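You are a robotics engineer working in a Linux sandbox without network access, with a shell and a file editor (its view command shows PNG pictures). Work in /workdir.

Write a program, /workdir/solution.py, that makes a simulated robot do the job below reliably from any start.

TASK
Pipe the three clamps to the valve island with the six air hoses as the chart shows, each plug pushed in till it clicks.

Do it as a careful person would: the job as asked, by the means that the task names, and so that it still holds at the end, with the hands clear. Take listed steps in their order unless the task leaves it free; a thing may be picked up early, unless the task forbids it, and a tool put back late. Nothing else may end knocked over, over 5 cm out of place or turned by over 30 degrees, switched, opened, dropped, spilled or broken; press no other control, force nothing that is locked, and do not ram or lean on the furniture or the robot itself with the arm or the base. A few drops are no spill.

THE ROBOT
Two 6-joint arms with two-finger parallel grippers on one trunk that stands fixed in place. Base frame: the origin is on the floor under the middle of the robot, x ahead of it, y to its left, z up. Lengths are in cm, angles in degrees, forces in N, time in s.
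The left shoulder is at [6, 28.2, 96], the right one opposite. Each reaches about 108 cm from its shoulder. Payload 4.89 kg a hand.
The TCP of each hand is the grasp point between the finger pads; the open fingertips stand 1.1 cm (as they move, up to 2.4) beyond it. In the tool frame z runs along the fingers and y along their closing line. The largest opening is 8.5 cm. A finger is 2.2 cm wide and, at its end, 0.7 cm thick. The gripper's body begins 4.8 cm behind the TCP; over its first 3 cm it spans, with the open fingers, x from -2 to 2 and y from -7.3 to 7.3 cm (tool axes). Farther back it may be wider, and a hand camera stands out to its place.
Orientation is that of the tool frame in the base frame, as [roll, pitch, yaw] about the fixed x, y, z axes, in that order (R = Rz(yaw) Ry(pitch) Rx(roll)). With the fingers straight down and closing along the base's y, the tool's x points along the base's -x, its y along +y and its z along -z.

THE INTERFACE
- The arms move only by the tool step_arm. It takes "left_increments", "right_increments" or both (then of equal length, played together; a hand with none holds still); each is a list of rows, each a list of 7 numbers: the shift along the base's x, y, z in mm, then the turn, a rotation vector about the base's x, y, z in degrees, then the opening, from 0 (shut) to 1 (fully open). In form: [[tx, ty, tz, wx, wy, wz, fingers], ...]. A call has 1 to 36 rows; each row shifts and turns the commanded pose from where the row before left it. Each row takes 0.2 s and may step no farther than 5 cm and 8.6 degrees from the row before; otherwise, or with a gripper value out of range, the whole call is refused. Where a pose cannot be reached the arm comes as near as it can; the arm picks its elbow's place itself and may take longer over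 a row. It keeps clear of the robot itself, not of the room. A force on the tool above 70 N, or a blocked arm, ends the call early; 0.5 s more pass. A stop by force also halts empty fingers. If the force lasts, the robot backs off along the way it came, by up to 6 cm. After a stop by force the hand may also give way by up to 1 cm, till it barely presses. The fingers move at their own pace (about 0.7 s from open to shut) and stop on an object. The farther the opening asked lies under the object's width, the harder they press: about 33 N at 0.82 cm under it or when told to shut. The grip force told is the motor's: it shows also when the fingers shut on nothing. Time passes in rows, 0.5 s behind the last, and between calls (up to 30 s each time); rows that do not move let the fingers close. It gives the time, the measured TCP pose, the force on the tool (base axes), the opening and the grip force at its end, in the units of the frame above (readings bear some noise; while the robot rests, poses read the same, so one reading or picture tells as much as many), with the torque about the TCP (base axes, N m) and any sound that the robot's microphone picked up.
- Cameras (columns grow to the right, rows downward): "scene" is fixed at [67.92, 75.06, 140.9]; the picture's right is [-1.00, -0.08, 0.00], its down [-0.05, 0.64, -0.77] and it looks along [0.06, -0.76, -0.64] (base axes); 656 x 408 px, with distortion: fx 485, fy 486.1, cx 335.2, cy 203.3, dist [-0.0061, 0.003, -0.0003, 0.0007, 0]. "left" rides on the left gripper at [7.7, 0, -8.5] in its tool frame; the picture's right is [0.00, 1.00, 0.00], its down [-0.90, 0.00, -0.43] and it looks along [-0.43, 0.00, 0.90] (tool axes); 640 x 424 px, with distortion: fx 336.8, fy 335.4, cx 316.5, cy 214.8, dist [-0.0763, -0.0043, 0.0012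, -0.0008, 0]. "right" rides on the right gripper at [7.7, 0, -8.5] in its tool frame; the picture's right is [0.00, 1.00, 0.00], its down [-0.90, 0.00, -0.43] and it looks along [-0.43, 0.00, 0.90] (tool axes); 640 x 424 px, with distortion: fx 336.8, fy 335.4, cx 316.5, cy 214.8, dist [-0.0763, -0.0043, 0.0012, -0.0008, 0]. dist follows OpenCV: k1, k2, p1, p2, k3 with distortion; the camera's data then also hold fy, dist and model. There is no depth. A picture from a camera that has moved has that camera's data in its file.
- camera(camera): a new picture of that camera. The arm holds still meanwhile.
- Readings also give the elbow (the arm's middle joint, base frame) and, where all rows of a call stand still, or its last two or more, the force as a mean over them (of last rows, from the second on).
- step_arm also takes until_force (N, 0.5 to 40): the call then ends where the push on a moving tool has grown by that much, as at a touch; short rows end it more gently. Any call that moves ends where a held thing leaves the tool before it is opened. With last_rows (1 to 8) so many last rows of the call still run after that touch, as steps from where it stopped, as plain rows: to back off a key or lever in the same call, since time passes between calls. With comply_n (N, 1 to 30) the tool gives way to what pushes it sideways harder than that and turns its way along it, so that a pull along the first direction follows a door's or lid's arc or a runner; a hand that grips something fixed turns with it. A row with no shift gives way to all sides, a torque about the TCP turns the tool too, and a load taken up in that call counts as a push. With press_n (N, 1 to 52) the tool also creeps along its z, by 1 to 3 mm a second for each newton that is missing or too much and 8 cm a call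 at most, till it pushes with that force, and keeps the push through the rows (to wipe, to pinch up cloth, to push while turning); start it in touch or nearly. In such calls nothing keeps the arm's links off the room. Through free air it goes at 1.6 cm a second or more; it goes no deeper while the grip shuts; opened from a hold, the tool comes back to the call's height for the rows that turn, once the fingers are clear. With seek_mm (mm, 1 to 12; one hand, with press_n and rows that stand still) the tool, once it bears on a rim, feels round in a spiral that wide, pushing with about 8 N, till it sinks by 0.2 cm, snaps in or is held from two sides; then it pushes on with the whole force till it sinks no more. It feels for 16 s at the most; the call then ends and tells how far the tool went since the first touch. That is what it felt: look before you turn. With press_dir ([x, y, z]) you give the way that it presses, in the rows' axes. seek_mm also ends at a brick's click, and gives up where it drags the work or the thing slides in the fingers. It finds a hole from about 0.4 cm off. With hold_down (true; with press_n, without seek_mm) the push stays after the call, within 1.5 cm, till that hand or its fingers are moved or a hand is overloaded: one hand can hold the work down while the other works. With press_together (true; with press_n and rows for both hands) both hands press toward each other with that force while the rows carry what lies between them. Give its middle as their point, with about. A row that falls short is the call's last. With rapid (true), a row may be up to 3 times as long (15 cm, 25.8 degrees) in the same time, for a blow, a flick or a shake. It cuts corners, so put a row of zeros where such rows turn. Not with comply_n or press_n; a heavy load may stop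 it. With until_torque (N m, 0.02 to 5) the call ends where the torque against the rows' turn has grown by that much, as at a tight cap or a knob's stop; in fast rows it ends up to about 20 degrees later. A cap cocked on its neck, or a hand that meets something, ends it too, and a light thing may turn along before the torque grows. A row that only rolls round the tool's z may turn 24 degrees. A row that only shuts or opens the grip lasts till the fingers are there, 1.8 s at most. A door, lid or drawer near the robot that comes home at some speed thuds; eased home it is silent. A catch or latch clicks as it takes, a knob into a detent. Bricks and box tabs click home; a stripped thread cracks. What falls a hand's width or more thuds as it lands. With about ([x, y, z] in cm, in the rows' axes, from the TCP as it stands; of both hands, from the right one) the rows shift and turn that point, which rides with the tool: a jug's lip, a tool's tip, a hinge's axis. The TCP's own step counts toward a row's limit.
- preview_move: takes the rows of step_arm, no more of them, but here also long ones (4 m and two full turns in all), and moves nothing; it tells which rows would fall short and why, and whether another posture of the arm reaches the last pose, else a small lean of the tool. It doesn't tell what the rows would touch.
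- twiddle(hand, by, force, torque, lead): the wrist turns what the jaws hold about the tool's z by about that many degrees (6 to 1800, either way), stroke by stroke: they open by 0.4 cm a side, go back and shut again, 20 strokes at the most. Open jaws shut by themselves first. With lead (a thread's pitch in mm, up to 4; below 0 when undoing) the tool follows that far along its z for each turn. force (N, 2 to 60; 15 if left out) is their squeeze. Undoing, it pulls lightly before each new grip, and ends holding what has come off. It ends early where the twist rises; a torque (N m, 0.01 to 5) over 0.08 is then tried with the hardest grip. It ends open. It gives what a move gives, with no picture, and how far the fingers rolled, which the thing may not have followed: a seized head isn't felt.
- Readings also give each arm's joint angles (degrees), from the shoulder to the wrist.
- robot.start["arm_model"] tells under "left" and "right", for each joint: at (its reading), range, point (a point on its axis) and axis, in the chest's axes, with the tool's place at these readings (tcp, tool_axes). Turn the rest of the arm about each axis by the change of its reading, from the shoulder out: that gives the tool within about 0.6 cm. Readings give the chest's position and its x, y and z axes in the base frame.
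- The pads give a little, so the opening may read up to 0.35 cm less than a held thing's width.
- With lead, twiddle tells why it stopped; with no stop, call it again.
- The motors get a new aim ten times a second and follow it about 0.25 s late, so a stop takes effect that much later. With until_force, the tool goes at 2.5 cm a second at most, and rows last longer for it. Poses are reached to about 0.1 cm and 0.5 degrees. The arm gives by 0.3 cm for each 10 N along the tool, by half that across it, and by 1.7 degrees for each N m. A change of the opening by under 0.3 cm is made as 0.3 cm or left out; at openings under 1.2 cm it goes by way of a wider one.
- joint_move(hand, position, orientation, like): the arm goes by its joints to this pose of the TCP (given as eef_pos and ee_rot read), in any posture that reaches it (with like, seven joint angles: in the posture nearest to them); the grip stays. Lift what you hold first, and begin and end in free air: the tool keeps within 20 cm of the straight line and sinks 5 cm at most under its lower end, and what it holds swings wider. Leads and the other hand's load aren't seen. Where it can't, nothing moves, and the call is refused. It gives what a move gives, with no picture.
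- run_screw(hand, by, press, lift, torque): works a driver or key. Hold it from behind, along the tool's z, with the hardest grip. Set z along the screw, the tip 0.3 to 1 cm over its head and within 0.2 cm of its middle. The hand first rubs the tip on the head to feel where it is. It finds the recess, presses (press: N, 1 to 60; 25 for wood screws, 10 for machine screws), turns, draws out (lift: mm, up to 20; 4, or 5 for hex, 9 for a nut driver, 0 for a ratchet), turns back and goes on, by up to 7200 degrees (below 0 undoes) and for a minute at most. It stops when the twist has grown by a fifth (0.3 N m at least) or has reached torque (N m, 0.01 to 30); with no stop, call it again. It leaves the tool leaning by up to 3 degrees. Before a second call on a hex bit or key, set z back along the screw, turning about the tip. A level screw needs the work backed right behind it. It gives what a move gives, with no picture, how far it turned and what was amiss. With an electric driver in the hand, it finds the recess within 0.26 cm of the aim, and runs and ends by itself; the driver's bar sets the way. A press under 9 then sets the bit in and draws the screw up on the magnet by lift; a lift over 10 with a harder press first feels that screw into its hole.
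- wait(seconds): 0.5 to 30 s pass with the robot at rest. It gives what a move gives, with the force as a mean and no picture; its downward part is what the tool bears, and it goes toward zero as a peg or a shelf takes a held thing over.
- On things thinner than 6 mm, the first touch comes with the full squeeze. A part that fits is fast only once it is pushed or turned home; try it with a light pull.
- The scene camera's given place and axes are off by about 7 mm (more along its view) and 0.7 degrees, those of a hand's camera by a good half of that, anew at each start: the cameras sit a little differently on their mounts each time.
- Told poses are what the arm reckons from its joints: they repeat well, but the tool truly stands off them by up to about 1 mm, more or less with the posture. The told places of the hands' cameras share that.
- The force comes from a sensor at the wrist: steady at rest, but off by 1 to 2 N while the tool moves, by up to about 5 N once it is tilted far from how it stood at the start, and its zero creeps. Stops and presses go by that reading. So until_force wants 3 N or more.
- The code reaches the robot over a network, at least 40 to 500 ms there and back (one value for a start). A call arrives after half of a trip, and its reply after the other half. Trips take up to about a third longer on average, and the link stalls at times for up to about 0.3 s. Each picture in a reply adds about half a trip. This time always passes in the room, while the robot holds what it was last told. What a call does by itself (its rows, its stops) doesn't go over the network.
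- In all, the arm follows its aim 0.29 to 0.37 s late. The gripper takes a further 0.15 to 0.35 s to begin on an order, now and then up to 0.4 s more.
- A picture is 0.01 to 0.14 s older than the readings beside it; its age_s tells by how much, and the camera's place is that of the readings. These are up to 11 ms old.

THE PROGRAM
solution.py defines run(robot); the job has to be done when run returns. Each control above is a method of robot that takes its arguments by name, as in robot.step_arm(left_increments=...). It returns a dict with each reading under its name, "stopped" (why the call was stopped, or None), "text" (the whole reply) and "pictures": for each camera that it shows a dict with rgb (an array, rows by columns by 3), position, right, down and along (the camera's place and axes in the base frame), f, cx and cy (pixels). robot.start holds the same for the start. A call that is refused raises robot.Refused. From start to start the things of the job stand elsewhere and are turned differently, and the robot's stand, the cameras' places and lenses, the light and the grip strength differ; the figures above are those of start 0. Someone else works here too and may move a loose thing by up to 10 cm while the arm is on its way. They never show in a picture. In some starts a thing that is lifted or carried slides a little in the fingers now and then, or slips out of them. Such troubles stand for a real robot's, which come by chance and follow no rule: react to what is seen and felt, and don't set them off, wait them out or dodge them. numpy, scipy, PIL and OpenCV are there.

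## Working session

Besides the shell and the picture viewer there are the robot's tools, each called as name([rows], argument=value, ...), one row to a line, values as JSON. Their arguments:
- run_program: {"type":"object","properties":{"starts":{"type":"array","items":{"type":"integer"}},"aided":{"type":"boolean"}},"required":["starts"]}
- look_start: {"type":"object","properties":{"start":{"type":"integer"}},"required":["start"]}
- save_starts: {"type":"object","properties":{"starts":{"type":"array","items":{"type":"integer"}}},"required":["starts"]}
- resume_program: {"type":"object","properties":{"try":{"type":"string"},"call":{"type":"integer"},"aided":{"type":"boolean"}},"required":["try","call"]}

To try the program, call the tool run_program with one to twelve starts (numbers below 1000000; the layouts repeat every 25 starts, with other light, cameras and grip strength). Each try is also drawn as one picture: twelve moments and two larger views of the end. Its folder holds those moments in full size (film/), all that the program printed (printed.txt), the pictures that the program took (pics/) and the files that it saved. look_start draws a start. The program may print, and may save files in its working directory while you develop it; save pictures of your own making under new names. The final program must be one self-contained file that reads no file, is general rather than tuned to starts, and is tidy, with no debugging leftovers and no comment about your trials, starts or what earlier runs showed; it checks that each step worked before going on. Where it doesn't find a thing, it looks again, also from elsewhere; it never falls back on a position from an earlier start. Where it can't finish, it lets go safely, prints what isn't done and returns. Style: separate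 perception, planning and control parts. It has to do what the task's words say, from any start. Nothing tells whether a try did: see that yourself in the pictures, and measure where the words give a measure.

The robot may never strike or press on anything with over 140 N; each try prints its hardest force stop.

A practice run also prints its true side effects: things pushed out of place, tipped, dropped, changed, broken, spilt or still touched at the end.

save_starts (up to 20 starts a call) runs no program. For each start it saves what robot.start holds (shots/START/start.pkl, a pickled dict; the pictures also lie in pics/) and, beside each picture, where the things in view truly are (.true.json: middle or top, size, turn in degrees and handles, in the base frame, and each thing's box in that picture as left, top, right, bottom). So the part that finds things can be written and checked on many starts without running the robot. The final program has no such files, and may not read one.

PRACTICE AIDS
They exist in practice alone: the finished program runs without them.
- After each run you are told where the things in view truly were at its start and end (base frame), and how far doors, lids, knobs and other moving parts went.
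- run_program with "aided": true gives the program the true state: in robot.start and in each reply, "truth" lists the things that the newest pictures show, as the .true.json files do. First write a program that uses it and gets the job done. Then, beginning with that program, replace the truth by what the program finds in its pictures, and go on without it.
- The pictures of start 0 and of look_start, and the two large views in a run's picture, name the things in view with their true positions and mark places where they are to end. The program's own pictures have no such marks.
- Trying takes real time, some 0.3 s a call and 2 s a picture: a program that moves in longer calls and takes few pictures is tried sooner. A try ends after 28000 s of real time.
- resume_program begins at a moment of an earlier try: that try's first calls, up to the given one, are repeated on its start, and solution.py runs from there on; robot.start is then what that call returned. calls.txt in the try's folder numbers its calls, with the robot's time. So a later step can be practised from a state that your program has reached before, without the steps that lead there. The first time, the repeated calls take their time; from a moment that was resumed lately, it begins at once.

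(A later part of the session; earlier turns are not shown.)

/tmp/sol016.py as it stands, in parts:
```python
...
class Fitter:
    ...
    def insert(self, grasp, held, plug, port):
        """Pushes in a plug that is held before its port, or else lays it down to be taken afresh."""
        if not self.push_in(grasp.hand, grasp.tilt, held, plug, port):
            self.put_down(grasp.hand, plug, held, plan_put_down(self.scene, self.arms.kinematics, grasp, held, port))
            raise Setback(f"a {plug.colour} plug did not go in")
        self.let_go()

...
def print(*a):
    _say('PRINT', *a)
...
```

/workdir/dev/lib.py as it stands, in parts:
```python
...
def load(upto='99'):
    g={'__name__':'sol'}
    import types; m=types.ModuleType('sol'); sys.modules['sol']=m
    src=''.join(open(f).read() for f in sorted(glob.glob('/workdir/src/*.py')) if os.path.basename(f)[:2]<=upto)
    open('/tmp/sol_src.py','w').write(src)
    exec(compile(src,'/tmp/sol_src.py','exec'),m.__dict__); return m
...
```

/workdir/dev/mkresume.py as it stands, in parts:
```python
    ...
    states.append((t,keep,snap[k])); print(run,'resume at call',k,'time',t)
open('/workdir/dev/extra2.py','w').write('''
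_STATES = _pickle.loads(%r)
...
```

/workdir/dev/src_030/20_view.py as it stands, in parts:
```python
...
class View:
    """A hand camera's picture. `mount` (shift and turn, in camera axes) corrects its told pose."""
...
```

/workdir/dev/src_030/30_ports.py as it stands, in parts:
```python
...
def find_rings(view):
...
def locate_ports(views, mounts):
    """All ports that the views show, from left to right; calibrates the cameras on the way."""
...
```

run_program(starts=[150,151,152,153,155,156,158,161,162,165,167,169])

```text
start 150: the program ran to its end; ended at 989 s after 505 calls; force stops 0; side effects: none; picture: runs/031_start150/film.png
truly, at the start (base frame, cm): blue air hose middle [69.4, 34.3, 74.3]; blue hose plug middle [82.0, 34.6, 74.7], turned -100.0 degrees; blue hose plug middle [81.1, 29.8, 74.7], turned -100.0 degrees; red air hose middle [71.5, 19.0, 74.3]; red hose plug middle [84.1, 17.6, 74.7], turned -107.0 degrees; red hose plug middle [82.6, 13.0, 74.7], turned -107.0 degrees; red air hose middle [67.9, 9.2, 74.3]; red hose plug middle [80.2, 6.5, 74.7], turned -113.0 degrees; red hose plug middle [78.2, 2.1, 74.7], turned -113.0 degrees; blue air hose middle [66.3, -5.0, 74.3]; blue hose plug middle [78.7, -3.5, 74.7], turned -94.0 degrees; blue hose plug middle [78.4, -8.3, 74.7], turned -94.0 degrees; red air hose middle [63.5, -16.1, 74.3]; red hose plug middle [76.1, -16.9, 74.7], turned -105.0 degrees; red hose plug middle [74.8, -21.5, 74.7], turned -105.0 degrees; blue air hose middle [62.8, -31.9, 74.3]
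truly, at the end (base frame, cm): blue air hose middle [76.2, 17.5, 76.2]; blue hose plug middle [87.6, 27.6, 78.0], turned -90.0 degrees; blue hose plug middle [87.6, 8.0, 78.0], turned -90.0 degrees; red air hose middle [76.1, 13.6, 76.0]; red hose plug middle [87.6, 23.4, 78.0], turned -90.0 degrees; red hose plug middle [87.3, 4.0, 78.0], turned -92.0 degrees; red air hose middle [75.1, 13.8, 75.6]; red hose plug middle [87.5, 12.0, 78.0], turned -90.0 degrees; red hose plug middle [81.4, 2.1, 74.8], turned -148.0 degrees; blue air hose middle [73.4, 8.8, 75.4]; blue hose plug middle [87.6, 16.0, 78.0], turned -90.0 degrees; blue hose plug middle [78.5, -7.2, 74.8], turned -150.0 degrees; red air hose middle [63.5, -16.1, 74.3]; red hose plug middle [76.1, -16.9, 74.7], turned -105.0 degrees; red hose plug middle [74.8, -21.5, 74.7], turned -105.0 degrees; blue air hose middle [62.8, -31.9, 74.3]
cannot get at a blue plug
Looking again: the fingers cannot get at a blue plug
Looking again: the fingers cannot get at a blue plug
Looking again: the fingers cannot get at a blue plug
Looking again: the fingers cannot get at a red plug
Looking again: the fingers cannot get at a red plug
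Looking again: the fingers cannot get at a red plug
Looking again: the fingers cannot get at a red plug
Looking again: the fingers cannot get at a blue plug
Looking again: the fingers cannot get at a blue plug
Looking again: the fingers cannot get at a blue plug
Looking again: the fingers cannot get at a blue plug
Looking again: the fingers cannot get at a red plug
Looking again: the fingers cannot get at a red plug
Looking again: the fingers cannot get at a red plug
Looking again: the fingers cannot get at a red plug
Looking again: the fingers cannot get at a blue plug
Looking again: the fingers cannot get at a blue plug
Looking again: the fingers cannot get at a blue plug
Looking again: the fingers cannot get at a blue plug
Looking again: the fingers cannot get at a blue plug
Looking again: the fingers cannot get at a blue plug
Looking again: the fingers cannot get at a blue plug
Looking again: the fingers cannot get at a blue plug
Looking again: something lies under the fingers
Looking again: something lies under the fingers
Looking again: the fingers cannot get at a red plug
Looking again: the fingers cannot get at a red plug
Looking again: the fingers cannot get at a red plug
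Looking again: the fingers cannot get at a red plug
Looking again: the fingers cannot get at a blue plug
Looking again: the fingers cannot get at a blue plug
Looking again: the fingers cannot get at a blue plug
Looking again: the fingers cannot get at a blue plug
Looking again: the fingers cannot get at a red plug
Looking again: the fingers cannot get at a red plug
Looking again: the fingers cannot get at a red plug
Looking again: the fingers cannot get at a red plug
Looking again: the fingers cannot get at a blue plug
Looking again: the fingers cannot get at a blue plug
Looking again: the fingers cannot get at a blue plug
Looking again: the fingers cannot get at a blue plug
Looking again: the fingers cannot get at a blue plug
Looking again: the fingers cannot get at a blue plug
Looking again: the fingers cannot get at a blue plug
Looking again: the fingers cannot get at a blue plug
Not finished (too many attempts): counted from the left, these ports have no plug clicked in: 7, 8, 9, 10, 11, 12.

start 151: the program ran to its end; ended at 642 s after 231 calls; force stops 0; side effects: none; picture: runs/031_start151/film.png
truly, at the start (base frame, cm): blue air hose middle [69.6, 39.0, 74.3]; blue hose plug middle [81.3, 34.7, 74.7], turned -121.0 degrees; blue hose plug middle [78.8, 30.6, 74.7], turned -121.0 degrees; red air hose middle [58.3, 12.6, 74.3]; red hose plug middle [69.7, 18.0, 74.7], turned -75.0 degrees; red hose plug middle [70.9, 13.4, 74.7], turned -75.0 degrees; red air hose middle [66.9, 8.7, 74.3]; red hose plug middle [78.5, 14.4, 74.7], turned -84.0 degrees; red hose plug middle [79.0, 9.6, 74.7], turned -84.0 degrees; blue air hose middle [58.4, -1.8, 74.5]; blue hose plug middle [70.0, -0.2, 74.9], turned 104.0 degrees; blue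 hose plug middle [70.3, -5.5, 74.7], turned 69.0 degrees; red air hose middle [66.4, -12.2, 74.3]; red hose plug middle [78.9, -13.0, 74.7], turned -106.0 degrees; red hose plug middle [77.8, -17.7, 74.7], turned -105.0 degrees; blue air hose middle [61.3, -25.0, 74.3]
truly, at the end (base frame, cm): blue air hose middle [71.2, 17.6, 76.3]; blue hose plug middle [82.6, 27.6, 78.0], turned -90.0 degrees; blue hose plug middle [82.6, 8.0, 78.0], turned -90.0 degrees; red air hose middle [71.2, 13.6, 76.1]; red hose plug middle [82.6, 23.4, 78.0], turned -90.0 degrees; red hose plug middle [82.6, 4.0, 78.0], turned -90.0 degrees; red air hose middle [72.7, -2.2, 76.5]; red hose plug middle [82.6, 12.0, 78.0], turned -90.0 degrees; red hose plug middle [82.5, -15.6, 78.0], turned -90.0 degrees; blue air hose middle [72.6, 2.2, 76.3]; blue hose plug middle [82.5, -11.4, 78.0], turned 90.0 degrees; blue hose plug middle [82.6, 16.0, 78.0], turned 90.0 degrees; red air hose middle [71.8, -14.4, 76.2]; red hose plug middle [82.5, -4.0, 78.0], turned -90.0 degrees; red hose plug middle [82.5, -26.6, 78.0], turned -90.0 degrees; blue air hose middle [71.6, -12.0, 76.2]
All six hoses are fitted as the chart shows.

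start 152: the program ran to its end; ended at 538 s after 221 calls; force stops 0; side effects: none; picture: runs/031_start152/film.png
truly, at the start (base frame, cm): blue air hose middle [66.1, 26.0, 74.3]; blue hose plug middle [78.6, 27.2, 74.7], turned -95.0 degrees; blue hose plug middle [78.2, 22.5, 74.7], turned -95.0 degrees; red air hose middle [62.3, 11.6, 74.3]; red hose plug middle [74.9, 11.7, 74.7], turned -101.0 degrees; red hose plug middle [74.0, 7.0, 74.7], turned -101.0 degrees; red air hose middle [71.2, -4.8, 74.3]; red hose plug middle [81.2, 2.9, 74.7], turned -63.0 degrees; red hose plug middle [83.2, -1.4, 74.7], turned -63.0 degrees; blue air hose middle [63.7, -10.2, 74.5]; blue hose plug middle [75.9, -8.0, 74.8], turned -93.0 degrees; blue hose plug middle [76.2, -13.2, 74.7], turned -93.0 degrees; red air hose middle [69.1, -23.4, 74.3]; red hose plug middle [80.7, -18.7, 74.7], turned -79.0 degrees; red hose plug middle [81.6, -23.4, 74.7], turned -79.0 degrees; blue air hose middle [65.8, -38.8, 74.3]
truly, at the end (base frame, cm): blue air hose middle [76.2, 12.6, 76.2]; blue hose plug middle [87.6, 22.6, 78.0], turned -90.0 degrees; blue hose plug middle [87.5, 3.0, 78.0], turned -90.0 degrees; red air hose middle [76.2, 8.7, 76.1]; red hose plug middle [87.6, 18.4, 78.0], turned -90.0 degrees; red hose plug middle [87.6, -1.0, 78.0], turned -90.0 degrees; red air hose middle [77.8, -6.1, 76.2]; red hose plug middle [87.6, 7.0, 78.0], turned -90.0 degrees; red hose plug middle [87.5, -20.6, 78.0], turned -90.0 degrees; blue air hose middle [77.6, -3.5, 76.2]; blue hose plug middle [87.5, 11.0, 78.0], turned -89.0 degrees; blue hose plug middle [87.5, -16.4, 78.0], turned -90.0 degrees; red air hose middle [76.7, -20.4,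 76.1]; red hose plug middle [87.5, -9.0, 78.0], turned -90.0 degrees; red hose plug middle [87.5, -31.6, 78.0], turned -90.0 degrees; blue air hose middle [76.5, -16.2, 76.3]
All six hoses are fitted as the chart shows.

start 153: the program ran to its end; ended at 801 s after 297 calls; force stops 0; side effects: none; picture: runs/031_start153/film.png
truly, at the start (base frame, cm): blue air hose middle [70.1, 30.9, 74.3]; blue hose plug middle [82.5, 28.7, 74.7], turned -111.0 degrees; blue hose plug middle [80.8, 24.2, 74.7], turned -111.0 degrees; red air hose middle [69.3, 14.4, 74.3]; red hose plug middle [81.8, 13.1, 74.7], turned -107.0 degrees; red hose plug middle [80.4, 8.5, 74.7], turned -107.0 degrees; red air hose middle [70.5, -1.2, 74.3]; red hose plug middle [81.9, 4.0, 74.7], turned -76.0 degrees; red hose plug middle [83.0, -0.7, 74.7], turned -76.0 degrees; blue air hose middle [71.4, -11.3, 74.3]; blue hose plug middle [83.7, -8.8, 74.7], turned -89.0 degrees; blue hose plug middle [83.8, -13.6, 74.7], turned -89.0 degrees; red air hose middle [67.8, -19.3, 74.3]; red hose plug middle [80.4, -19.4, 74.7], turned -102.0 degrees; red hose plug middle [79.4, -24.1, 74.7], turned -102.0 degrees; blue air hose middle [69.0, -38.4, 74.3]
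truly, at the end (base frame, cm): blue air hose middle [76.2, 12.6, 76.3]; blue hose plug middle [87.6, 22.6, 78.0], turned -90.0 degrees; blue hose plug middle [87.6, 3.0, 78.0], turned -90.0 degrees; red air hose middle [76.1, 9.0, 76.0]; red hose plug middle [87.4, 18.4, 78.0], turned -90.0 degrees; red hose plug middle [87.5, -1.0, 78.0], turned -90.0 degrees; red air hose middle [77.6, -6.3, 76.1]; red hose plug middle [87.5, 7.0, 78.0], turned -90.0 degrees; red hose plug middle [87.5, -20.6, 78.0], turned -91.0 degrees; blue air hose middle [77.8, -3.6, 76.2]; blue hose plug middle [87.6, 11.0, 78.0], turned -90.0 degrees; blue hose plug middle [87.5, -16.4, 78.0], turned -90.0 degrees; red air hose middle [76.8, -19.4, 76.2]; red hose plug middle [87.5, -9.0, 78.0], turned -90.0 degrees; red hose plug middle [87.5, -31.6, 78.0], turned -90.0 degrees; blue air hose middle [76.6, -17.1, 76.3]
Looking again: a blue plug has slipped out of the fingers
Looking again: the fingers missed a red plug and closed to 0.94 cm
Looking again: something lies under the fingers
All six hoses are fitted as the chart shows.

start 155: the program ran to its end; ended at 558 s after 237 calls; force stops 0; side effects: none; picture: runs/031_start155/film.png
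truly, at the start (base frame, cm): blue air hose middle [57.4, 39.9, 74.3]; blue hose plug middle [69.1, 35.4, 74.7], turned -122.0 degrees; blue hose plug middle [66.5, 31.3, 74.7], turned -122.0 degrees; red air hose middle [58.2, 19.0, 74.3]; red hose plug middle [69.7, 24.2, 74.7], turned -77.0 degrees; red hose plug middle [70.8, 19.5, 74.7], turned -77.0 degrees; red air hose middle [61.8, 6.8, 74.3]; red hose plug middle [73.7, 10.7, 74.7], turned -83.0 degrees; red hose plug middle [74.3, 5.9, 74.7], turned -83.0 degrees; blue air hose middle [60.7, -1.1, 74.3]; blue hose plug middle [72.8, 2.3, 74.7], turned -86.0 degrees; blue hose plug middle [73.1, -2.5, 74.7], turned -86.0 degrees; red air hose middle [58.8, -11.6, 74.3]; red hose plug middle [71.4, -10.8, 74.7], turned -98.0 degrees; red hose plug middle [70.7, -15.6, 74.7], turned -98.0 degrees; blue air hose middle [62.7, -29.8, 74.3]
truly, at the end (base frame, cm): blue air hose middle [66.2, 22.6, 76.3]; blue hose plug middle [77.6, 32.6, 78.0], turned -90.0 degrees; blue hose plug middle [77.6, 13.0, 78.0], turned -90.0 degrees; red air hose middle [66.2, 18.9, 76.0]; red hose plug middle [77.6, 28.4, 78.0], turned -90.0 degrees; red hose plug middle [77.6, 9.0, 78.0], turned -90.0 degrees; red air hose middle [67.6, 3.8, 76.1]; red hose plug middle [77.6, 17.0, 78.0], turned -90.0 degrees; red hose plug middle [77.5, -10.6, 78.0], turned -91.0 degrees; blue air hose middle [67.8, 6.5, 76.2]; blue hose plug middle [77.6, 21.0, 78.0], turned -90.0 degrees; blue hose plug middle [77.5, -6.4, 78.0], turned -90.0 degrees; red air hose middle [66.6, -10.0, 76.0]; red hose plug middle [77.5, 1.0, 78.0], turned -90.0 degrees; red hose plug middle [77.5, -21.6, 78.0], turned -91.0 degrees; blue air hose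 middle [66.5, -6.2, 76.3]
All six hoses are fitted as the chart shows.

start 156: the program ran to its end; ended at 646 s after 219 calls; force stops 0; side effects: none; picture: runs/031_start156/film.png
truly, at the start (base frame, cm): blue air hose middle [66.5, 18.9, 74.7]; blue hose plug middle [76.9, 25.6, 74.7], turned 126.0 degrees; blue hose plug middle [78.2, 20.7, 74.8], turned 93.0 degrees; red air hose middle [64.9, 19.8, 74.3]; red hose plug middle [77.3, 14.9, 74.7], turned -119.0 degrees; red hose plug middle [73.2, 11.4, 74.7], turned -118.0 degrees; red air hose middle [63.1, -0.3, 74.3]; red hose plug middle [75.6, 0.7, 74.7], turned -96.0 degrees; red hose plug middle [75.1, -4.1, 74.7], turned -96.0 degrees; blue air hose middle [56.8, -16.1, 74.3]; blue hose plug middle [68.7, -12.0, 74.7], turned -82.0 degrees; blue hose plug middle [69.4, -16.7, 74.7], turned -82.0 degrees; red air hose middle [63.4, -26.5, 74.3]; red hose plug middle [75.9, -25.5, 74.7], turned -97.0 degrees; red hose plug middle [75.4, -30.3, 74.7], turned -97.0 degrees; blue air hose middle [55.3, -40.3, 74.3]
truly, at the end (base frame, cm): blue air hose middle [71.2, 7.8, 76.5]; blue hose plug middle [82.5, -2.0, 78.0], turned 90.0 degrees; blue hose plug middle [82.6, 17.6, 78.0], turned 90.0 degrees; red air hose middle [71.2, 3.6, 76.1]; red hose plug middle [82.5, 13.4, 78.0], turned -90.0 degrees; red hose plug middle [82.5, -6.0, 78.0], turned -90.0 degrees; red air hose middle [72.8, -11.1, 76.3]; red hose plug middle [82.6, 2.0, 78.0], turned -90.0 degrees; red hose plug middle [82.5, -25.6, 78.0], turned -91.0 degrees; blue air hose middle [72.6, -8.4, 76.2]; blue hose plug middle [82.5, 6.0, 78.0], turned -89.0 degrees; blue hose plug middle [82.5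, -21.4, 78.0], turned -90.0 degrees; red air hose middle [71.7, -25.4, 76.0]; red hose plug middle [82.5, -14.0, 78.0], turned -90.0 degrees; red hose plug middle [82.5, -36.6, 78.0], turned -90.0 degrees; blue air hose middle [71.5, -21.1, 76.3]
All six hoses are fitted as the chart shows.

start 158: the program ran to its end; ended at 691 s after 265 calls; force stops 0; side effects: none; picture: runs/031_start158/film.png
truly, at the start (base frame, cm): blue air hose middle [67.9, 23.5, 74.3]; blue hose plug middle [80.5, 23.6, 74.7], turned -100.0 degrees; blue hose plug middle [79.6, 18.9, 74.7], turned -100.0 degrees; red air hose middle [60.9, 5.2, 74.3]; red hose plug middle [73.4, 6.7, 74.7], turned -94.0 degrees; red hose plug middle [73.0, 2.0, 74.7], turned -94.0 degrees; red air hose middle [64.6, -8.5, 74.5]; red hose plug middle [76.0, -3.7, 74.7], turned -77.0 degrees; red hose plug middle [77.2, -8.1, 74.7], turned -79.0 degrees; blue air hose middle [63.4, -14.5, 74.5]; blue hose plug middle [76.0, -15.7, 74.7], turned 88.0 degrees; blue hose plug middle [73.5, -19.4, 74.9], turned 54.0 degrees; red air hose middle [59.5, -26.5, 74.3]; red hose plug middle [71.6, -22.6, 74.7], turned -83.0 degrees; red hose plug middle [71.9, -27.4, 74.7], turned -81.0 degrees; blue air hose middle [50.5, -31.9, 74.3]
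truly, at the end (base frame, cm): blue air hose middle [71.2, 7.8, 76.2]; blue hose plug middle [82.6, 17.6, 78.0], turned -90.0 degrees; blue hose plug middle [82.5, -2.0, 78.0], turned -90.0 degrees; red air hose middle [71.2, 3.7, 76.1]; red hose plug middle [82.6, 13.4, 78.0], turned -90.0 degrees; red hose plug middle [82.5, -6.0, 78.0], turned -91.0 degrees; red air hose middle [72.6, -11.8, 76.1]; red hose plug middle [82.5, 2.0, 78.0], turned -89.0 degrees; red hose plug middle [82.5, -25.6, 78.0], turned -91.0 degrees; blue air hose middle [72.7, -7.8, 76.3]; blue hose plug middle [82.6, 6.0, 78.0], turned -90.0 degrees; blue hose plug middle [82.5, -21.4, 78.0], turned -91.0 degrees; red air hose middle [71.8, -24.5, 76.2]; red hose plug middle [82.5, -14.0, 78.0], turned -90.0 degrees; red hose plug middle [82.5, -36.6, 78.0], turned -90.0 degrees; blue air hose middle [71.6, -22.1, 76.2]
Looking again: a red plug has slipped out of the fingers
Looking again: a blue plug did not go in
All six hoses are fitted as the chart shows.

start 161: the program ran to its end; ended at 602 s after 252 calls; force stops 0; side effects: none; picture: runs/031_start161/film.png
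truly, at the start (base frame, cm): blue air hose middle [56.6, 42.8, 74.3]; blue hose plug middle [68.2, 38.0, 74.7], turned -124.0 degrees; blue hose plug middle [65.6, 34.0, 74.7], turned -124.0 degrees; red air hose middle [60.8, 18.0, 74.3]; red hose plug middle [70.8, 25.7, 74.7], turned -63.0 degrees; red hose plug middle [72.9, 21.4, 74.7], turned -63.0 degrees; red air hose middle [54.7, 11.1, 74.5]; red hose plug middle [66.2, 16.0, 74.8], turned -76.0 degrees; red hose plug middle [67.4, 11.1, 74.7], turned -80.0 degrees; blue air hose middle [54.9, -0.2, 74.3]; blue hose plug middle [67.5, 0.1, 74.7], turned -99.0 degrees; blue hose plug middle [66.7, -4.6, 74.7], turned -99.0 degrees; red air hose middle [60.9, -14.1, 74.3]; red hose plug middle [73.4, -12.1, 74.7], turned -92.0 degrees; red hose plug middle [73.2, -16.9, 74.7], turned -92.0 degrees; blue air hose middle [64.1, -27.3, 74.3]
truly, at the end (base frame, cm): blue air hose middle [66.2, 22.7, 76.2]; blue hose plug middle [77.6, 32.6, 78.0], turned -90.0 degrees; blue hose plug middle [77.6, 13.0, 78.0], turned -90.0 degrees; red air hose middle [66.2, 19.0, 76.0]; red hose plug middle [77.6, 28.4, 78.0], turned -90.0 degrees; red hose plug middle [77.5, 9.0, 78.0], turned -90.0 degrees; red air hose middle [67.7, 3.5, 75.9]; red hose plug middle [77.5, 17.0, 78.0], turned -89.0 degrees; red hose plug middle [77.5, -10.6, 78.0], turned -91.0 degrees; blue air hose middle [67.8, 7.0, 76.7]; blue hose plug middle [77.6, 21.0, 78.0], turned -90.0 degrees; blue hose plug middle [77.5, -6.4, 78.0], turned -91.0 degrees; red air hose middle [66.6, -9.5, 76.8]; red hose plug middle [77.5, 1.0, 78.0], turned -90.0 degrees; red hose plug middle [77.5, -21.6, 78.0], turned -90.0 degrees; blue air hose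 middle [66.6, -6.0, 76.2]
Looking again: a blue plug did not go in
All six hoses are fitted as the chart shows.

start 162: the program ran to its end; ended at 576 s after 235 calls; force stops 0; side effects: none; picture: runs/031_start162/film.png
truly, at the start (base frame, cm): blue air hose middle [79.9, 28.3, 74.3]; blue hose plug middle [91.3, 33.4, 74.7], turned -77.0 degrees; blue hose plug middle [92.4, 28.7, 74.7], turned -77.0 degrees; red air hose middle [64.6, 12.4, 74.3]; red hose plug middle [77.1, 13.9, 74.7], turned -94.0 degrees; red hose plug middle [76.7, 9.1, 74.7], turned -94.0 degrees; red air hose middle [65.7, 2.4, 74.3]; red hose plug middle [78.2, 3.8, 74.7], turned -95.0 degrees; red hose plug middle [77.8, -1.0, 74.7], turned -95.0 degrees; blue air hose middle [70.0, -9.2, 74.3]; blue hose plug middle [82.5, -7.6, 74.7], turned -94.0 degrees; blue hose plug middle [82.2, -12.4, 74.7], turned -94.0 degrees; red air hose middle [60.6, -15.8, 74.3]; red hose plug middle [73.1, -16.7, 74.7], turned -105.0 degrees; red hose plug middle [71.9, -21.4, 74.7], turned -105.0 degrees; blue air hose middle [65.4, -35.1, 74.3]
truly, at the end (base frame, cm): blue air hose middle [76.9, 13.3, 77.1]; blue hose plug middle [87.6, 3.0, 78.0], turned -90.0 degrees; blue hose plug middle [87.6, 22.6, 78.0], turned 89.0 degrees; red air hose middle [76.2, 8.8, 76.0]; red hose plug middle [87.5, 18.4, 78.0], turned -90.0 degrees; red hose plug middle [87.5, -1.0, 78.0], turned -90.0 degrees; red air hose middle [77.6, -6.1, 76.2]; red hose plug middle [87.5, 7.0, 78.0], turned -90.0 degrees; red hose plug middle [87.5, -20.6, 78.0], turned -91.0 degrees; blue air hose middle [77.8, -3.5, 76.2]; blue hose plug middle [87.6, 11.0, 78.0], turned -90.0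 degrees; blue hose plug middle [87.5, -16.4, 78.0], turned -90.0 degrees; red air hose middle [76.6, -20.1, 76.2]; red hose plug middle [87.5, -9.0, 78.0], turned -90.0 degrees; red hose plug middle [87.6, -31.6, 78.0], turned -90.0 degrees; blue air hose middle [76.5, -16.1, 76.3]
All six hoses are fitted as the chart shows.

start 165: the program ran to its end; ended at 663 s after 270 calls; force stops 0; side effects: none; picture: runs/031_start165/film.png
truly, at the start (base frame, cm): blue air hose middle [50.4, 10.5, 74.3]; blue hose plug middle [63.0, 11.5, 74.7], turned -96.0 degrees; blue hose plug middle [62.4, 6.8, 74.7], turned -96.0 degrees; red air hose middle [57.8, 8.3, 74.6]; red hose plug middle [69.5, 12.1, 74.7], turned -86.0 degrees; red hose plug middle [69.9, 7.3, 74.7], turned -86.0 degrees; red air hose middle [56.3, -1.7, 74.3]; red hose plug middle [68.7, 0.3, 74.7], turned -92.0 degrees; red hose plug middle [68.6, -4.5, 74.7], turned -92.0 degrees; blue air hose middle [62.7, -13.3, 74.3]; blue hose plug middle [74.7, -9.6, 74.7], turned -84.0 degrees; blue hose plug middle [75.2, -14.4, 74.7], turned -84.0 degrees; red air hose middle [58.1, -23.7, 74.5]; red hose plug middle [68.7, -16.7, 74.7], turned -66.0 degrees; red hose plug middle [70.6, -21.8, 74.8], turned -72.0 degrees; blue air hose middle [65.8, -29.6, 74.3]
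truly, at the end (base frame, cm): blue air hose middle [66.2, 12.8, 76.1]; blue hose plug middle [77.6, 22.6, 78.0], turned -90.0 degrees; blue hose plug middle [77.6, 3.0, 78.0], turned -90.0 degrees; red air hose middle [66.4, 8.5, 76.1]; red hose plug middle [77.6, 18.4, 78.0], turned -90.0 degrees; red hose plug middle [77.5, -1.0, 78.0], turned -90.0 degrees; red air hose middle [67.8, -6.1, 76.1]; red hose plug middle [77.6, 7.0, 78.0], turned -90.0 degrees; red hose plug middle [77.5, -20.6, 78.0], turned -91.0 degrees; blue air hose middle [67.7, -3.6, 76.1]; blue hose plug middle [77.5, 11.0, 78.0], turned -89.0 degrees; blue hose plug middle [77.5, -16.4, 78.0], turned -90.0 degrees; red air hose middle [67.3, -19.8, 76.5]; red hose plug middle [77.5, -31.6, 78.0], turned 89.0 degrees; red hose plug middle [77.5, -9.0, 78.0], turned 91.0 degrees; blue air hose middle [66.8, -17.0, 76.0]
Looking again: something lies under the fingers
All six hoses are fitted as the chart shows.

start 167: the program ran to its end; ended at 696 s after 243 calls; force stops 0; side effects: none; picture: runs/031_start167/film.png
truly, at the start (base frame, cm): blue air hose middle [70.7, 29.2, 74.3]; blue hose plug middle [82.6, 33.2, 74.7], turned -82.0 degrees; blue hose plug middle [83.3, 28.4, 74.7], turned -81.0 degrees; red air hose middle [64.2, 19.5, 74.3]; red hose plug middle [76.3, 15.7, 74.7], turned -119.0 degrees; red hose plug middle [73.7, 11.7, 74.7], turned -119.0 degrees; red air hose middle [68.8, 8.7, 74.3]; red hose plug middle [81.5, 8.7, 74.7], turned -104.0 degrees; red hose plug middle [80.3, 4.1, 74.7], turned -104.0 degrees; blue air hose middle [70.9, -7.8, 74.3]; blue hose plug middle [83.2, -5.5, 74.7], turned -91.0 degrees; blue hose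 plug middle [83.2, -10.3, 74.7], turned -91.0 degrees; red air hose middle [64.2, -19.6, 74.5]; red hose plug middle [75.5, -13.7, 74.8], turned -72.0 degrees; red hose plug middle [76.6, -18.3, 74.9], turned -74.0 degrees; blue air hose middle [72.7, -18.6, 74.4]
truly, at the end (base frame, cm): blue air hose middle [76.2, 17.8, 76.2]; blue hose plug middle [87.6, 27.6, 78.0], turned -90.0 degrees; blue hose plug middle [87.6, 8.0, 78.0], turned -90.0 degrees; red air hose middle [76.2, 13.8, 76.0]; red hose plug middle [87.6, 23.4, 78.0], turned -90.0 degrees; red hose plug middle [87.6, 4.0, 78.0], turned -90.0 degrees; red air hose middle [77.7, -1.8, 75.9]; red hose plug middle [87.5, 12.0, 78.0], turned -90.0 degrees; red hose plug middle [87.5, -15.6, 78.0], turned -91.0 degrees; blue air hose middle [77.6, 1.9, 76.3]; blue hose plug middle [87.6, 16.0, 78.0], turned -90.0 degrees; blue hose plug middle [87.5, -11.4, 78.0], turned -90.0 degrees; red air hose middle [77.2, -13.9, 76.3]; red hose plug middle [87.5, -4.0, 78.0], turned -90.0 degrees; red hose plug middle [87.5, -26.6, 78.0], turned -90.0 degrees; blue air hose middle [76.9, -11.4, 76.4]
All six hoses are fitted as the chart shows.

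start 169: the program ran to its end; ended at 638 s after 264 calls; force stops 0; side effects: none; picture: runs/031_start169/film.png
truly, at the start (base frame, cm): blue air hose middle [66.1, 22.4, 74.3]; blue hose plug middle [74.8, 31.5, 74.7], turned -55.0 degrees; blue hose plug middle [77.6, 27.5, 74.7], turned -55.0 degrees; red air hose middle [55.3, 10.9, 74.3]; red hose plug middle [67.6, 13.8, 74.7], turned -88.0 degrees; red hose plug middle [67.7, 9.0, 74.7], turned -88.0 degrees; red air hose middle [54.8, -4.0, 74.3]; red hose plug middle [66.2, 1.3, 74.7], turned -76.0 degrees; red hose plug middle [67.4, -3.3, 74.7], turned -76.0 degrees; blue air hose middle [52.7, -16.0, 74.5]; blue hose plug middle [64.3, -10.1, 74.7], turned -73.0 degrees; blue hose plug middle [64.6, -14.8, 74.8], turned -68.0 degrees; red air hose middle [62.7, -19.8, 74.3]; red hose plug middle [75.0, -17.6, 74.7], turned -90.0 degrees; red hose plug middle [75.0, -22.3, 74.7], turned -91.0 degrees; blue air hose middle [54.9, -28.5, 74.3]
truly, at the end (base frame, cm): blue air hose middle [66.2, 12.7, 76.2]; blue hose plug middle [77.5, 22.6, 78.0], turned -90.0 degrees; blue hose plug middle [77.5, 3.0, 78.0], turned -90.0 degrees; red air hose middle [66.2, 8.7, 76.0]; red hose plug middle [77.5, 18.4, 78.0], turned -90.0 degrees; red hose plug middle [77.5, -1.0, 78.0], turned -90.0 degrees; red air hose middle [67.8, -6.3, 76.2]; red hose plug middle [77.6, 7.0, 78.0], turned -90.0 degrees; red hose plug middle [77.5, -20.6, 78.0], turned -91.0 degrees; blue air hose middle [67.6, -3.6, 76.2]; blue hose plug middle [77.5, 11.0, 78.0], turned -89.0 degrees; blue hose plug middle [77.5, -16.4, 78.0], turned -90.0 degrees; red air hose middle [66.9, -19.7, 75.9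]; red hose plug middle [77.5, -9.0, 78.0], turned -90.0 degrees; red hose plug middle [77.5, -31.6, 78.0], turned -91.0 degrees; blue air hose middle [67.0, -17.7, 76.3]
All six hoses are fitted as the chart shows.
```

```bash
cd /workdir; ls runs/031_start150 runs/031_start150/pics | head -20; cat runs/031_start150/printed.txt | uniq -c | head -20; head -5 runs/031_start150/calls.txt | cut -c1-300; cat dev/pics.py
```

```text
runs/031_start150:
calls.txt
film
film.png
pics
printed.txt
solution.py

runs/031_start150/pics:
000_left.json
000_left.png
000_right.json
000_right.png
000_scene.json
000_scene.png
002_left.json
002_left.png
003_right.json
003_right.png
005_left.json
      1 Looking again: something lies under the fingers
      1 Looking again: the fingers cannot get at a red plug
      1 Looking again: something lies under the fingers
      1 Looking again: the fingers cannot get at a red plug
      4 Looking again: the fingers cannot get at a blue plug
      4 Looking again: the fingers cannot get at a red plug
      4 Looking again: the fingers cannot get at a blue plug
      4 Looking again: the fingers cannot get at a red plug
      8 Looking again: the fingers cannot get at a blue plug
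      2 Looking again: something lies under the fingers
      4 Looking again: the fingers cannot get at a red plug
      4 Looking again: the fingers cannot get at a blue plug
      4 Looking again: the fingers cannot get at a red plug
      8 Looking again: the fingers cannot get at a blue plug
      1 Not finished (too many attempts): counted from the left, these ports have no plug clicked in: 7, 8, 9, 10, 11, 12.
1 2.0 s step_arm
2 2.1 s camera
3 2.2 s camera
4 3.9 s step_arm
5 4.0 s camera
# pics.py RUN n1,n2,... [crop] : pictures by call number (the first camera call at or after each)
import sys,glob,pickle,os,cv2,numpy as np
def files(d):
    st,L=pickle.load(open(d+'/log.pkl','rb'))
    fs=[f for f in sorted(glob.glob(d+'/pics/*.png'),key=lambda f:int(os.path.basename(f).split('_')[0])) if not os.path.basename(f).startswith('000_')]
    calls=[i+1 for i,(n,k,r) in enumerate(L) if n=='camera']
    return dict(zip(calls[::-1],fs[::-1]))
if __name__=='__main__':
    d=glob.glob('/workdir/runs/%s'%sys.argv[1])[0]; F=files(d); ims=[]
    mode=sys.argv[3] if len(sys.argv)>3 else ''
    for n in map(int,sys.argv[2].split(',')):
        n=min(c for c in F if c>=n); im=cv2.imread(F[n])
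        if 'scene' not in F[n]: im=im[::-1,::-1]
        im=cv2.resize(im,(640,424))
        if mode=='o': im=im[90:,60:580].copy()
        if mode=='h': im=cv2.resize(im[40:240,220:420],None,fx=2,fy=2,interpolation=cv2.INTER_CUBIC)
        cv2.putText(im,str(n),(5,im.shape[0]-8),0,0.6,(0,255,0),2); ims.append(im)
    n=min(len(ims),3 if len(ims)!=4 else 2) if mode!='h' else min(len(ims),4)
    while len(ims)%n: ims.append(ims[0]*0)
    cv2.imwrite('/workdir/v/a.png',np.vstack([np.hstack(ims[i:i+n]) for i in range(0,len(ims),n)]))
```

View /workdir/runs/031_start150/film.png

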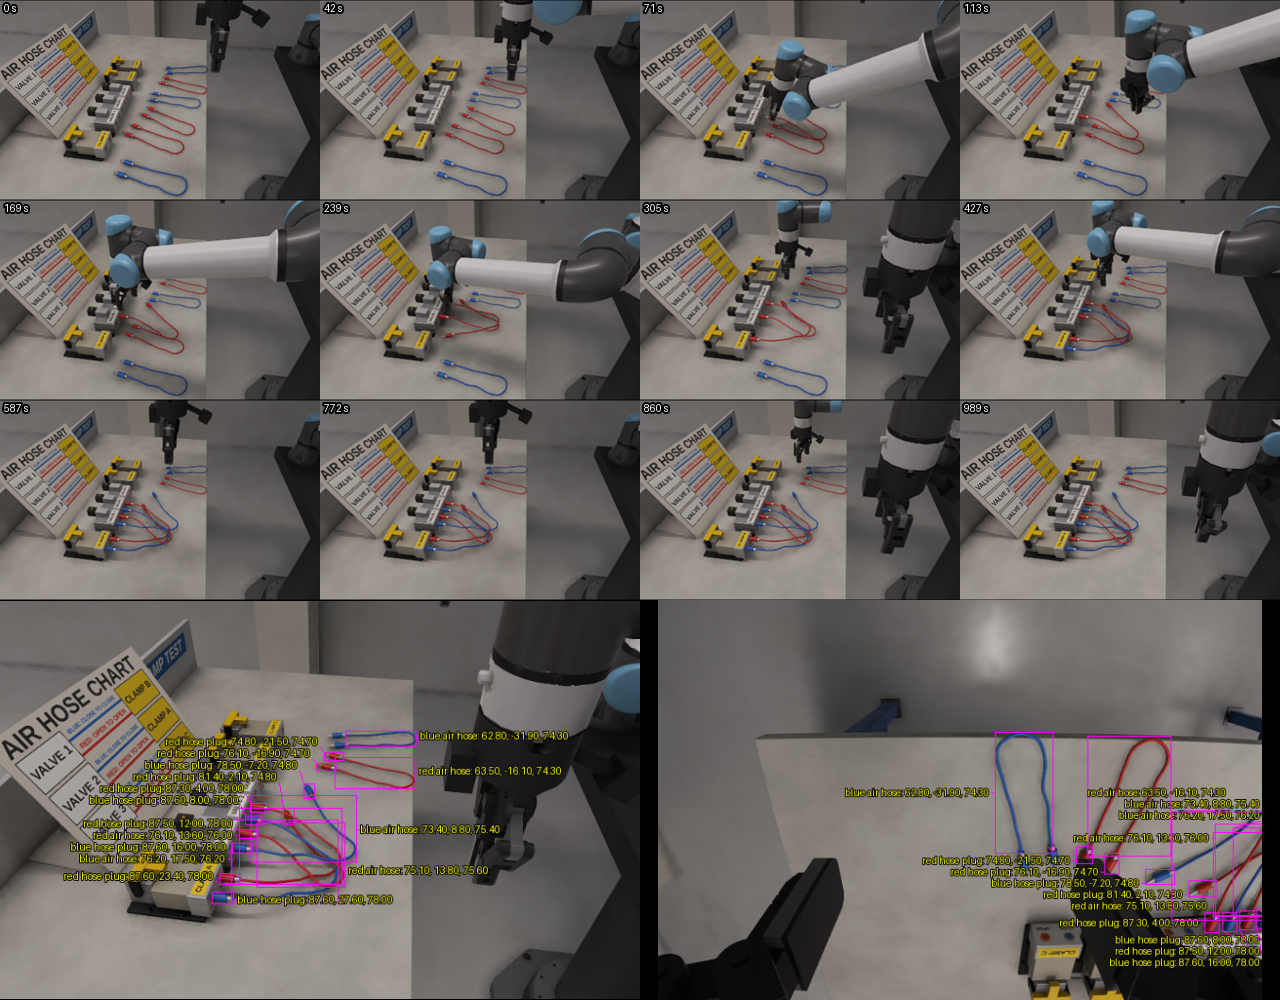

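```bash
cd /workdir && cat dev/lib.py | head -30; cat runs/031_start150/pics/002_left.json | head -c 700; echo; ls runs/031_start150/pics/*.png | wc -l; grep -c camera runs/031_start150/calls.txt; ls runs/031_start150/pics/*.png | xargs -n1 basename | head -40 | tr '\n' ' '; head -40 runs/031_start150/calls.txt | tr '\n' ';'
```

```text
import glob,pickle,sys,time,json,os
import numpy as np,cv2
def load(upto='99'):
    g={'__name__':'sol'}
    import types; m=types.ModuleType('sol'); sys.modules['sol']=m
    src=''.join(open(f).read() for f in sorted(glob.glob('/workdir/src/*.py')) if os.path.basename(f)[:2]<=upto)
    open('/tmp/sol_src.py','w').write(src)
    exec(compile(src,'/tmp/sol_src.py','exec'),m.__dict__); return m
def survey(S,d):
    L=pickle.load(open(d+'/log.pkl','rb')); mounts={h:np.zeros(6) for h in S.HANDS}
    V=[S.View(r['pictures'][k['camera']],k['camera'],mounts[k['camera']]) for n,k,r in L if n=='camera' and k['camera']!='scene']
    T={}
    for n,k,r in L:
        for t in r.get('truth',[]):
            if 'plug' in t['name']: T[tuple(np.round(t['centre'][:2]))]=t
    return V,mounts,list(T.values())
np.set_printoptions(suppress=True,precision=2,linewidth=200)
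{"position": [50.76, 18.94, 99.6], "right": [-0.0, 1.0, 0.0018], "down": [0.418, -0.0016, 0.9085], "along": [0.9085, 0.0008, -0.418], "f": 336.8, "cx": 316.5, "cy": 214.8, "fy": 335.4, "dist": [-0.0763, -0.0043, 0.0012, -0.0008, 0], "model": "radial", "age_s": 0.02}
216
213
000_left.png 000_right.png 000_scene.png 002_left.png 003_right.png 005_left.png 006_right.png 009_left.png 010_right.png 012_left.png 013_right.png 015_left.png 016_right.png 019_left.png 021_left.png 022_right.png 025_right.png 027_left.png 028_right.png 031_left.png 033_left.png 034_right.png 037_right.png 039_left.png 040_right.png 043_left.png 044_right.png 046_left.png 047_right.png 050_left.png 051_right.png 054_left.png 061_left.png 072_left.png 073_right.png 075_right.png 084_left.png 085_right.png 088_right.png 091_left.png 1 2.0 s step_arm;2 2.1 s camera;3 2.2 s camera;4 3.9 s step_arm;5 4.0 s camera;6 4.2 s camera;7 6.2 s step_arm;8 6.3 s camera;9 6.5 s camera;10 8.5 s step_arm;11 8.7 s camera;12 8.8 s camera;13 10.8 s step_arm;14 10.9 s camera;15 11.1 s camera;16 14.9 s step_arm;17 15.0 s camera;18 18.1 s step_arm;19 18.2 s camera;20 18.4 s camera;21 21.2 s step_arm;22 21.3 s camera;23 24.6 s step_arm;24 24.7 s camera;25 24.8 s camera;26 27.8 s step_arm;27 27.9 s camera;28 32.3 s step_arm;29 32.4 s camera;30 32.6 s camera;31 35.6 s step_arm;32 35.7 s camera;33 39.8 s step_arm;34 39.9 s camera;35 40.0 s camera;36 42.0 s step_arm;37 42.2 s camera;38 42.3 s camera;39 44.3 s step_arm;40 44.4 s camera;xargs: basename: terminated by signal 13
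```

```bash
cd /workdir/dev && cat > clean.py <<'E'
# views of a run made with the clean file, by call number
import sys,glob,json,os,cv2,numpy as np
sys.path.insert(0,'/workdir/dev')
from lib import load
class Clean:
    def __init__(s,S,name):
        s.S=S; s.d=glob.glob('/workdir/runs/'+name)[0]
        fs=[f for f in sorted(glob.glob(s.d+'/pics/*.png'),key=lambda f:int(os.path.basename(f).split('_')[0])) if not os.path.basename(f).startswith('000_')]
        calls=[int(l.split()[0]) for l in open(s.d+'/calls.txt') if 'camera' in l]
        s.F=dict(zip(calls,fs)); s.mounts={h:np.zeros(6) for h in S.HANDS}
    def view(s,n):
        f=s.F[n]; h=f.split('_')[-1][:-4]
        return s.S.View(dict(json.load(open(f[:-3]+'json')),rgb=cv2.imread(f)[...,::-1].copy()),h,s.mounts[h])
    def sheet(s,ns,crop=True):
        ims=[]
        for n in ns:
            im=cv2.imread(s.F[n])[::-1,::-1].copy()
            if crop: im=im[90:,90:550].copy()
            cv2.putText(im,'#%d %s'%(n,s.F[n].split('_')[-1][:-4]),(5,im.shape[0]-8),0,0.6,(0,255,0),2); ims.append(im)
        n=min(len(ims),4 if crop else 3)
        while len(ims)%n: ims.append(ims[0]*0)
        cv2.imwrite('/workdir/v/a.png',np.vstack([np.hstack(ims[i:i+n]) for i in range(0,len(ims),n)]))
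E
cat > t21.py <<'E'
from clean import *
S=load(); R=Clean(S,'031_start150')
print([(n,f.split('_')[-1][0],np.round(R.view(n).told_position).tolist()) for n,f in list(R.F.items())[:30]])
V=[R.view(n) for n in list(R.F)[:10]]
for v in V: print(v.hand,len(S.find_rings(v)))
P=S.locate_ports(V,R.mounts); print([(p.colour[0],np.round(p.position,2).tolist()) for p in P]); print(R.mounts)
R.sheet([2,3,5,6,8,9],False)
E
python3 t21.py
```

```text
[(2, 'l', [51.0, 19.0, 100.0]), (3, 'r', [51.0, -19.0, 100.0]), (5, 'l', [62.0, 19.0, 106.0]), (6, 'r', [62.0, -19.0, 106.0]), (8, 'l', [67.0, 37.0, 94.0]), (9, 'r', [67.0, -10.0, 94.0]), (11, 'l', [67.0, 29.0, 94.0]), (12, 'r', [67.0, -2.0, 94.0]), (14, 'l', [63.0, 35.0, 91.0]), (15, 'r', [63.0, -8.0, 91.0]), (17, 'l', [68.0, 3.0, 96.0]), (19, 'l', [74.0, 20.0, 102.0]), (20, 'r', [74.0, -19.0, 102.0]), (22, 'r', [68.0, -2.0, 96.0]), (24, 'l', [74.0, 15.0, 102.0]), (25, 'r', [74.0, -14.0, 102.0]), (27, 'l', [71.0, 4.0, 97.0]), (29, 'l', [74.0, 13.0, 102.0]), (30, 'r', [74.0, -12.0, 102.0]), (32, 'r', [60.0, -2.0, 97.0]), (34, 'l', [61.0, 16.0, 108.0]), (35, 'r', [61.0, -14.0, 108.0]), (37, 'l', [55.0, 16.0, 112.0]), (38, 'r', [55.0, -14.0, 112.0]), (40, 'l', [61.0, 18.0, 118.0]), (41, 'r', [61.0, -16.0, 118.0]), (43, 'l', [52.0, 16.0, 116.0]), (44, 'r', [52.0, -14.0, 116.0]), (46, 'l', [75.0, 9.0, 95.0]), (51, 'l', [73.0, 12.0, 86.0])]
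left 13
right 10
left 18
right 2
left 3
right 9
left 10
right 8
left 8
right 11
[('b', [88.57, 27.64, 77.95]), ('r', [88.62, 23.43, 77.95]), ('b', [88.57, 16.04, 77.94]), ('r', [88.61, 12.04, 77.94]), ('b', [88.58, 8.05, 77.94]), ('r', [88.63, 4.05, 77.93]), ('b', [88.58, 0.05, 77.94]), ('r', [88.62, -3.95, 77.93]), ('b', [88.58, -11.34, 77.94]), ('r', [88.62, -15.55, 77.93]), ('b', [88.59, -22.34, 77.94]), ('r', [88.61, -26.54, 77.93])]
{'left': array([-0.05, -0.03,  0.78, -0.15,  0.26, -0.06]), 'right': array([-0.06,  0.08,  0.46, -0.24,  0.23, -0.27])}
```

View /workdir/v/a.png

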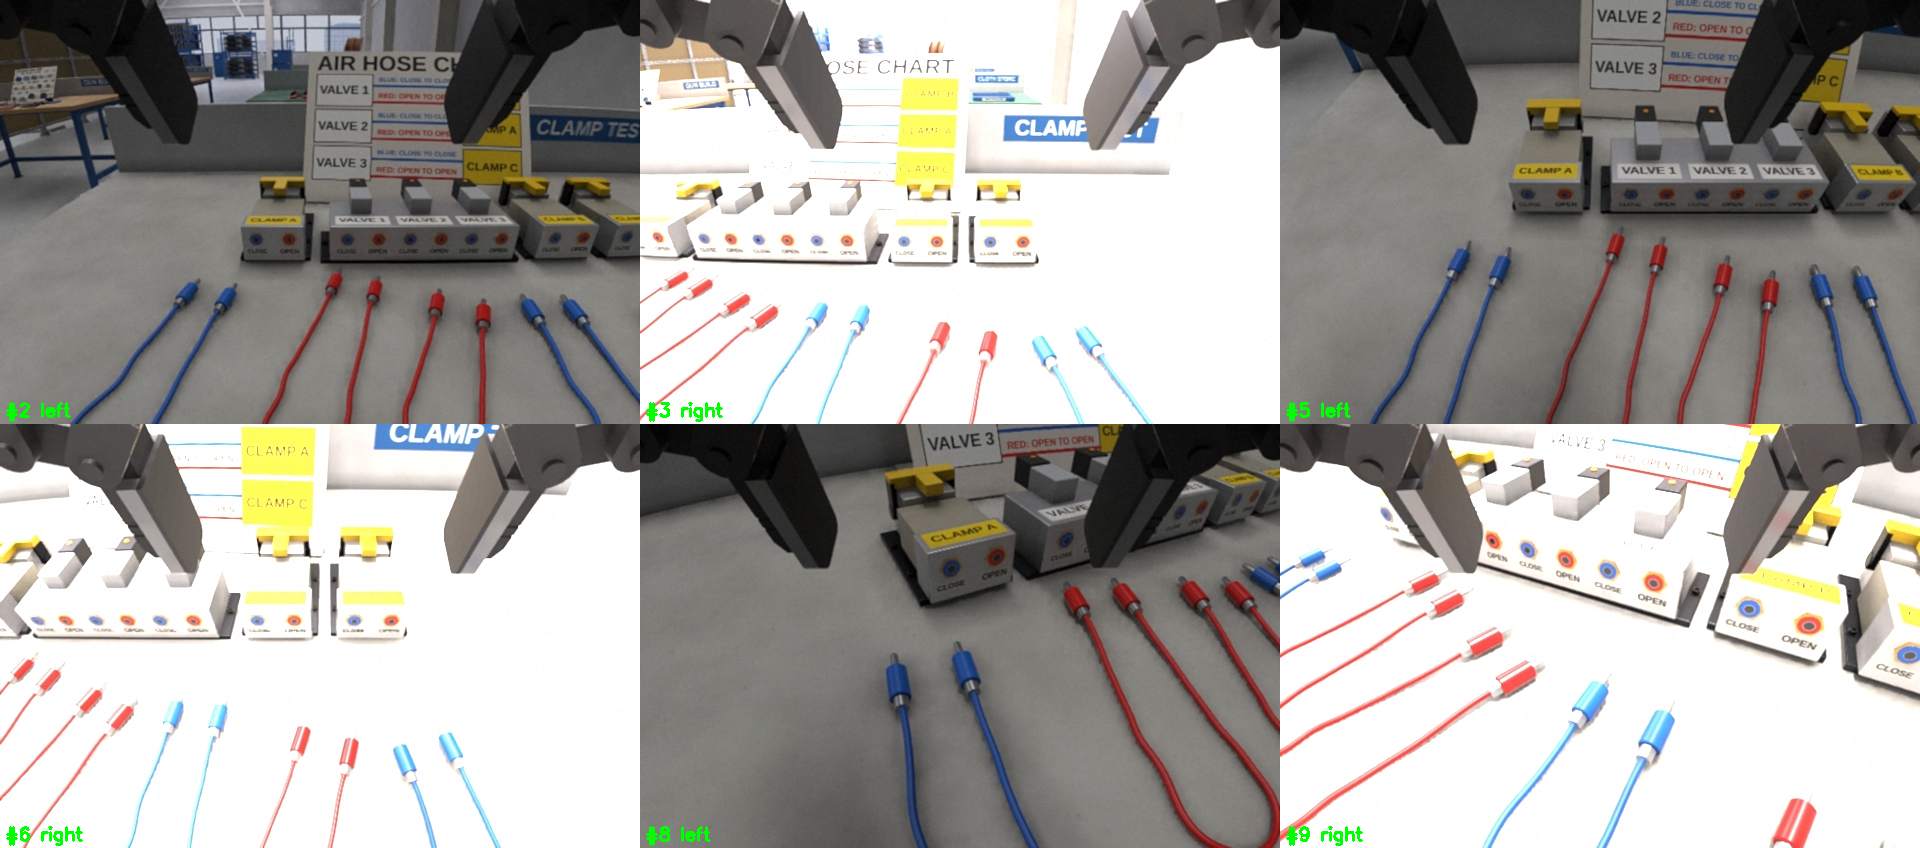

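```bash
cd /workdir/dev && cat > t22.py <<'E'
import glob,cv2,numpy as np,os
seen={}
for d in sorted(glob.glob('/workdir/runs/*')):
    s=int(d.split('start')[1]); 
    if s in seen: continue
    out=[]
    for h in ('left','right'):
        fs=sorted(glob.glob(d+'/pics/*_%s.png'%h),key=lambda f:int(os.path.basename(f).split('_')[0]))
        if len(fs)<12: break
        m=[int(np.median(cv2.imread(f)[:254])) for f in (fs[0],fs[8],fs[9],fs[-2])]; out.append(m)
    if len(out)==2: seen[s]=out
r=sorted((max(m[1:3]),s,h,m) for s,o in seen.items() for h,m in zip('lr',o))
print(len(seen)); print(r[:6]); print(r[-14:])
for s in sorted(seen):
    if s%25==0: print(s,seen[s])
ims=[cv2.resize(cv2.imread('/workdir/runs/031_start150/pics/000_%s.png'%h),(640,424)) for h in ('left','right','scene')]
from clean import *
S=load(); R=Clean(S,'031_start150'); ns=[n for n,f in R.F.items() if 'right' in f]; print(ns[10:60])
ims+=[cv2.imread(R.F[n])[::-1,::-1] for n in (41,ns[-1],ns[-2])]
cv2.imwrite('/workdir/v/a.png',np.vstack([np.hstack(ims[:3]),np.hstack(ims[3:])]))
E
python3 t22.py
```

```text
85
[(91, 145, 'r', [73, 83, 91, 72]), (100, 134, 'r', [124, 100, 98, 98]), (103, 3, 'l', [94, 103, 98, 104]), (103, 128, 'r', [95, 103, 101, 91]), (103, 173, 'r', [111, 103, 99, 109]), (105, 147, 'r', [122, 105, 105, 100])]
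[(164, 144, 'l', [150, 164, 160, 158]), (165, 1, 'r', [162, 165, 138, 143]), (165, 106, 'l', [153, 153, 165, 148]), (167, 135, 'r', [153, 167, 135, 127]), (169, 24, 'l', [154, 162, 169, 159]), (171, 161, 'r', [145, 163, 171, 142]), (174, 4, 'l', [154, 174, 138, 164]), (175, 1, 'l', [151, 165, 175, 160]), (177, 104, 'r', [170, 177, 156, 145]), (177, 117, 'r', [182, 177, 155, 159]), (180, 4, 'r', [169, 180, 165, 143]), (182, 119, 'r', [155, 182, 154, 175]), (186, 123, 'l', [185, 170, 186, 173]), (255, 150, 'r', [255, 255, 255, 255])]
0 [[125, 139, 140, 145], [112, 132, 132, 130]]
100 [[143, 160, 144, 144], [136, 154, 124, 131]]
125 [[121, 135, 110, 126], [125, 139, 118, 122]]
150 [[121, 118, 100, 109], [255, 255, 255, 255]]
[35, 38, 41, 44, 60, 62, 69, 71, 75, 77, 84, 86, 90, 102, 125, 141, 143, 147, 149, 153, 155, 159, 161, 165, 181, 197, 213, 215, 219, 221, 225, 227, 231, 233, 237, 239, 243, 245, 249, 251, 255, 257, 261, 263, 267, 269, 273, 275, 279, 281]
```

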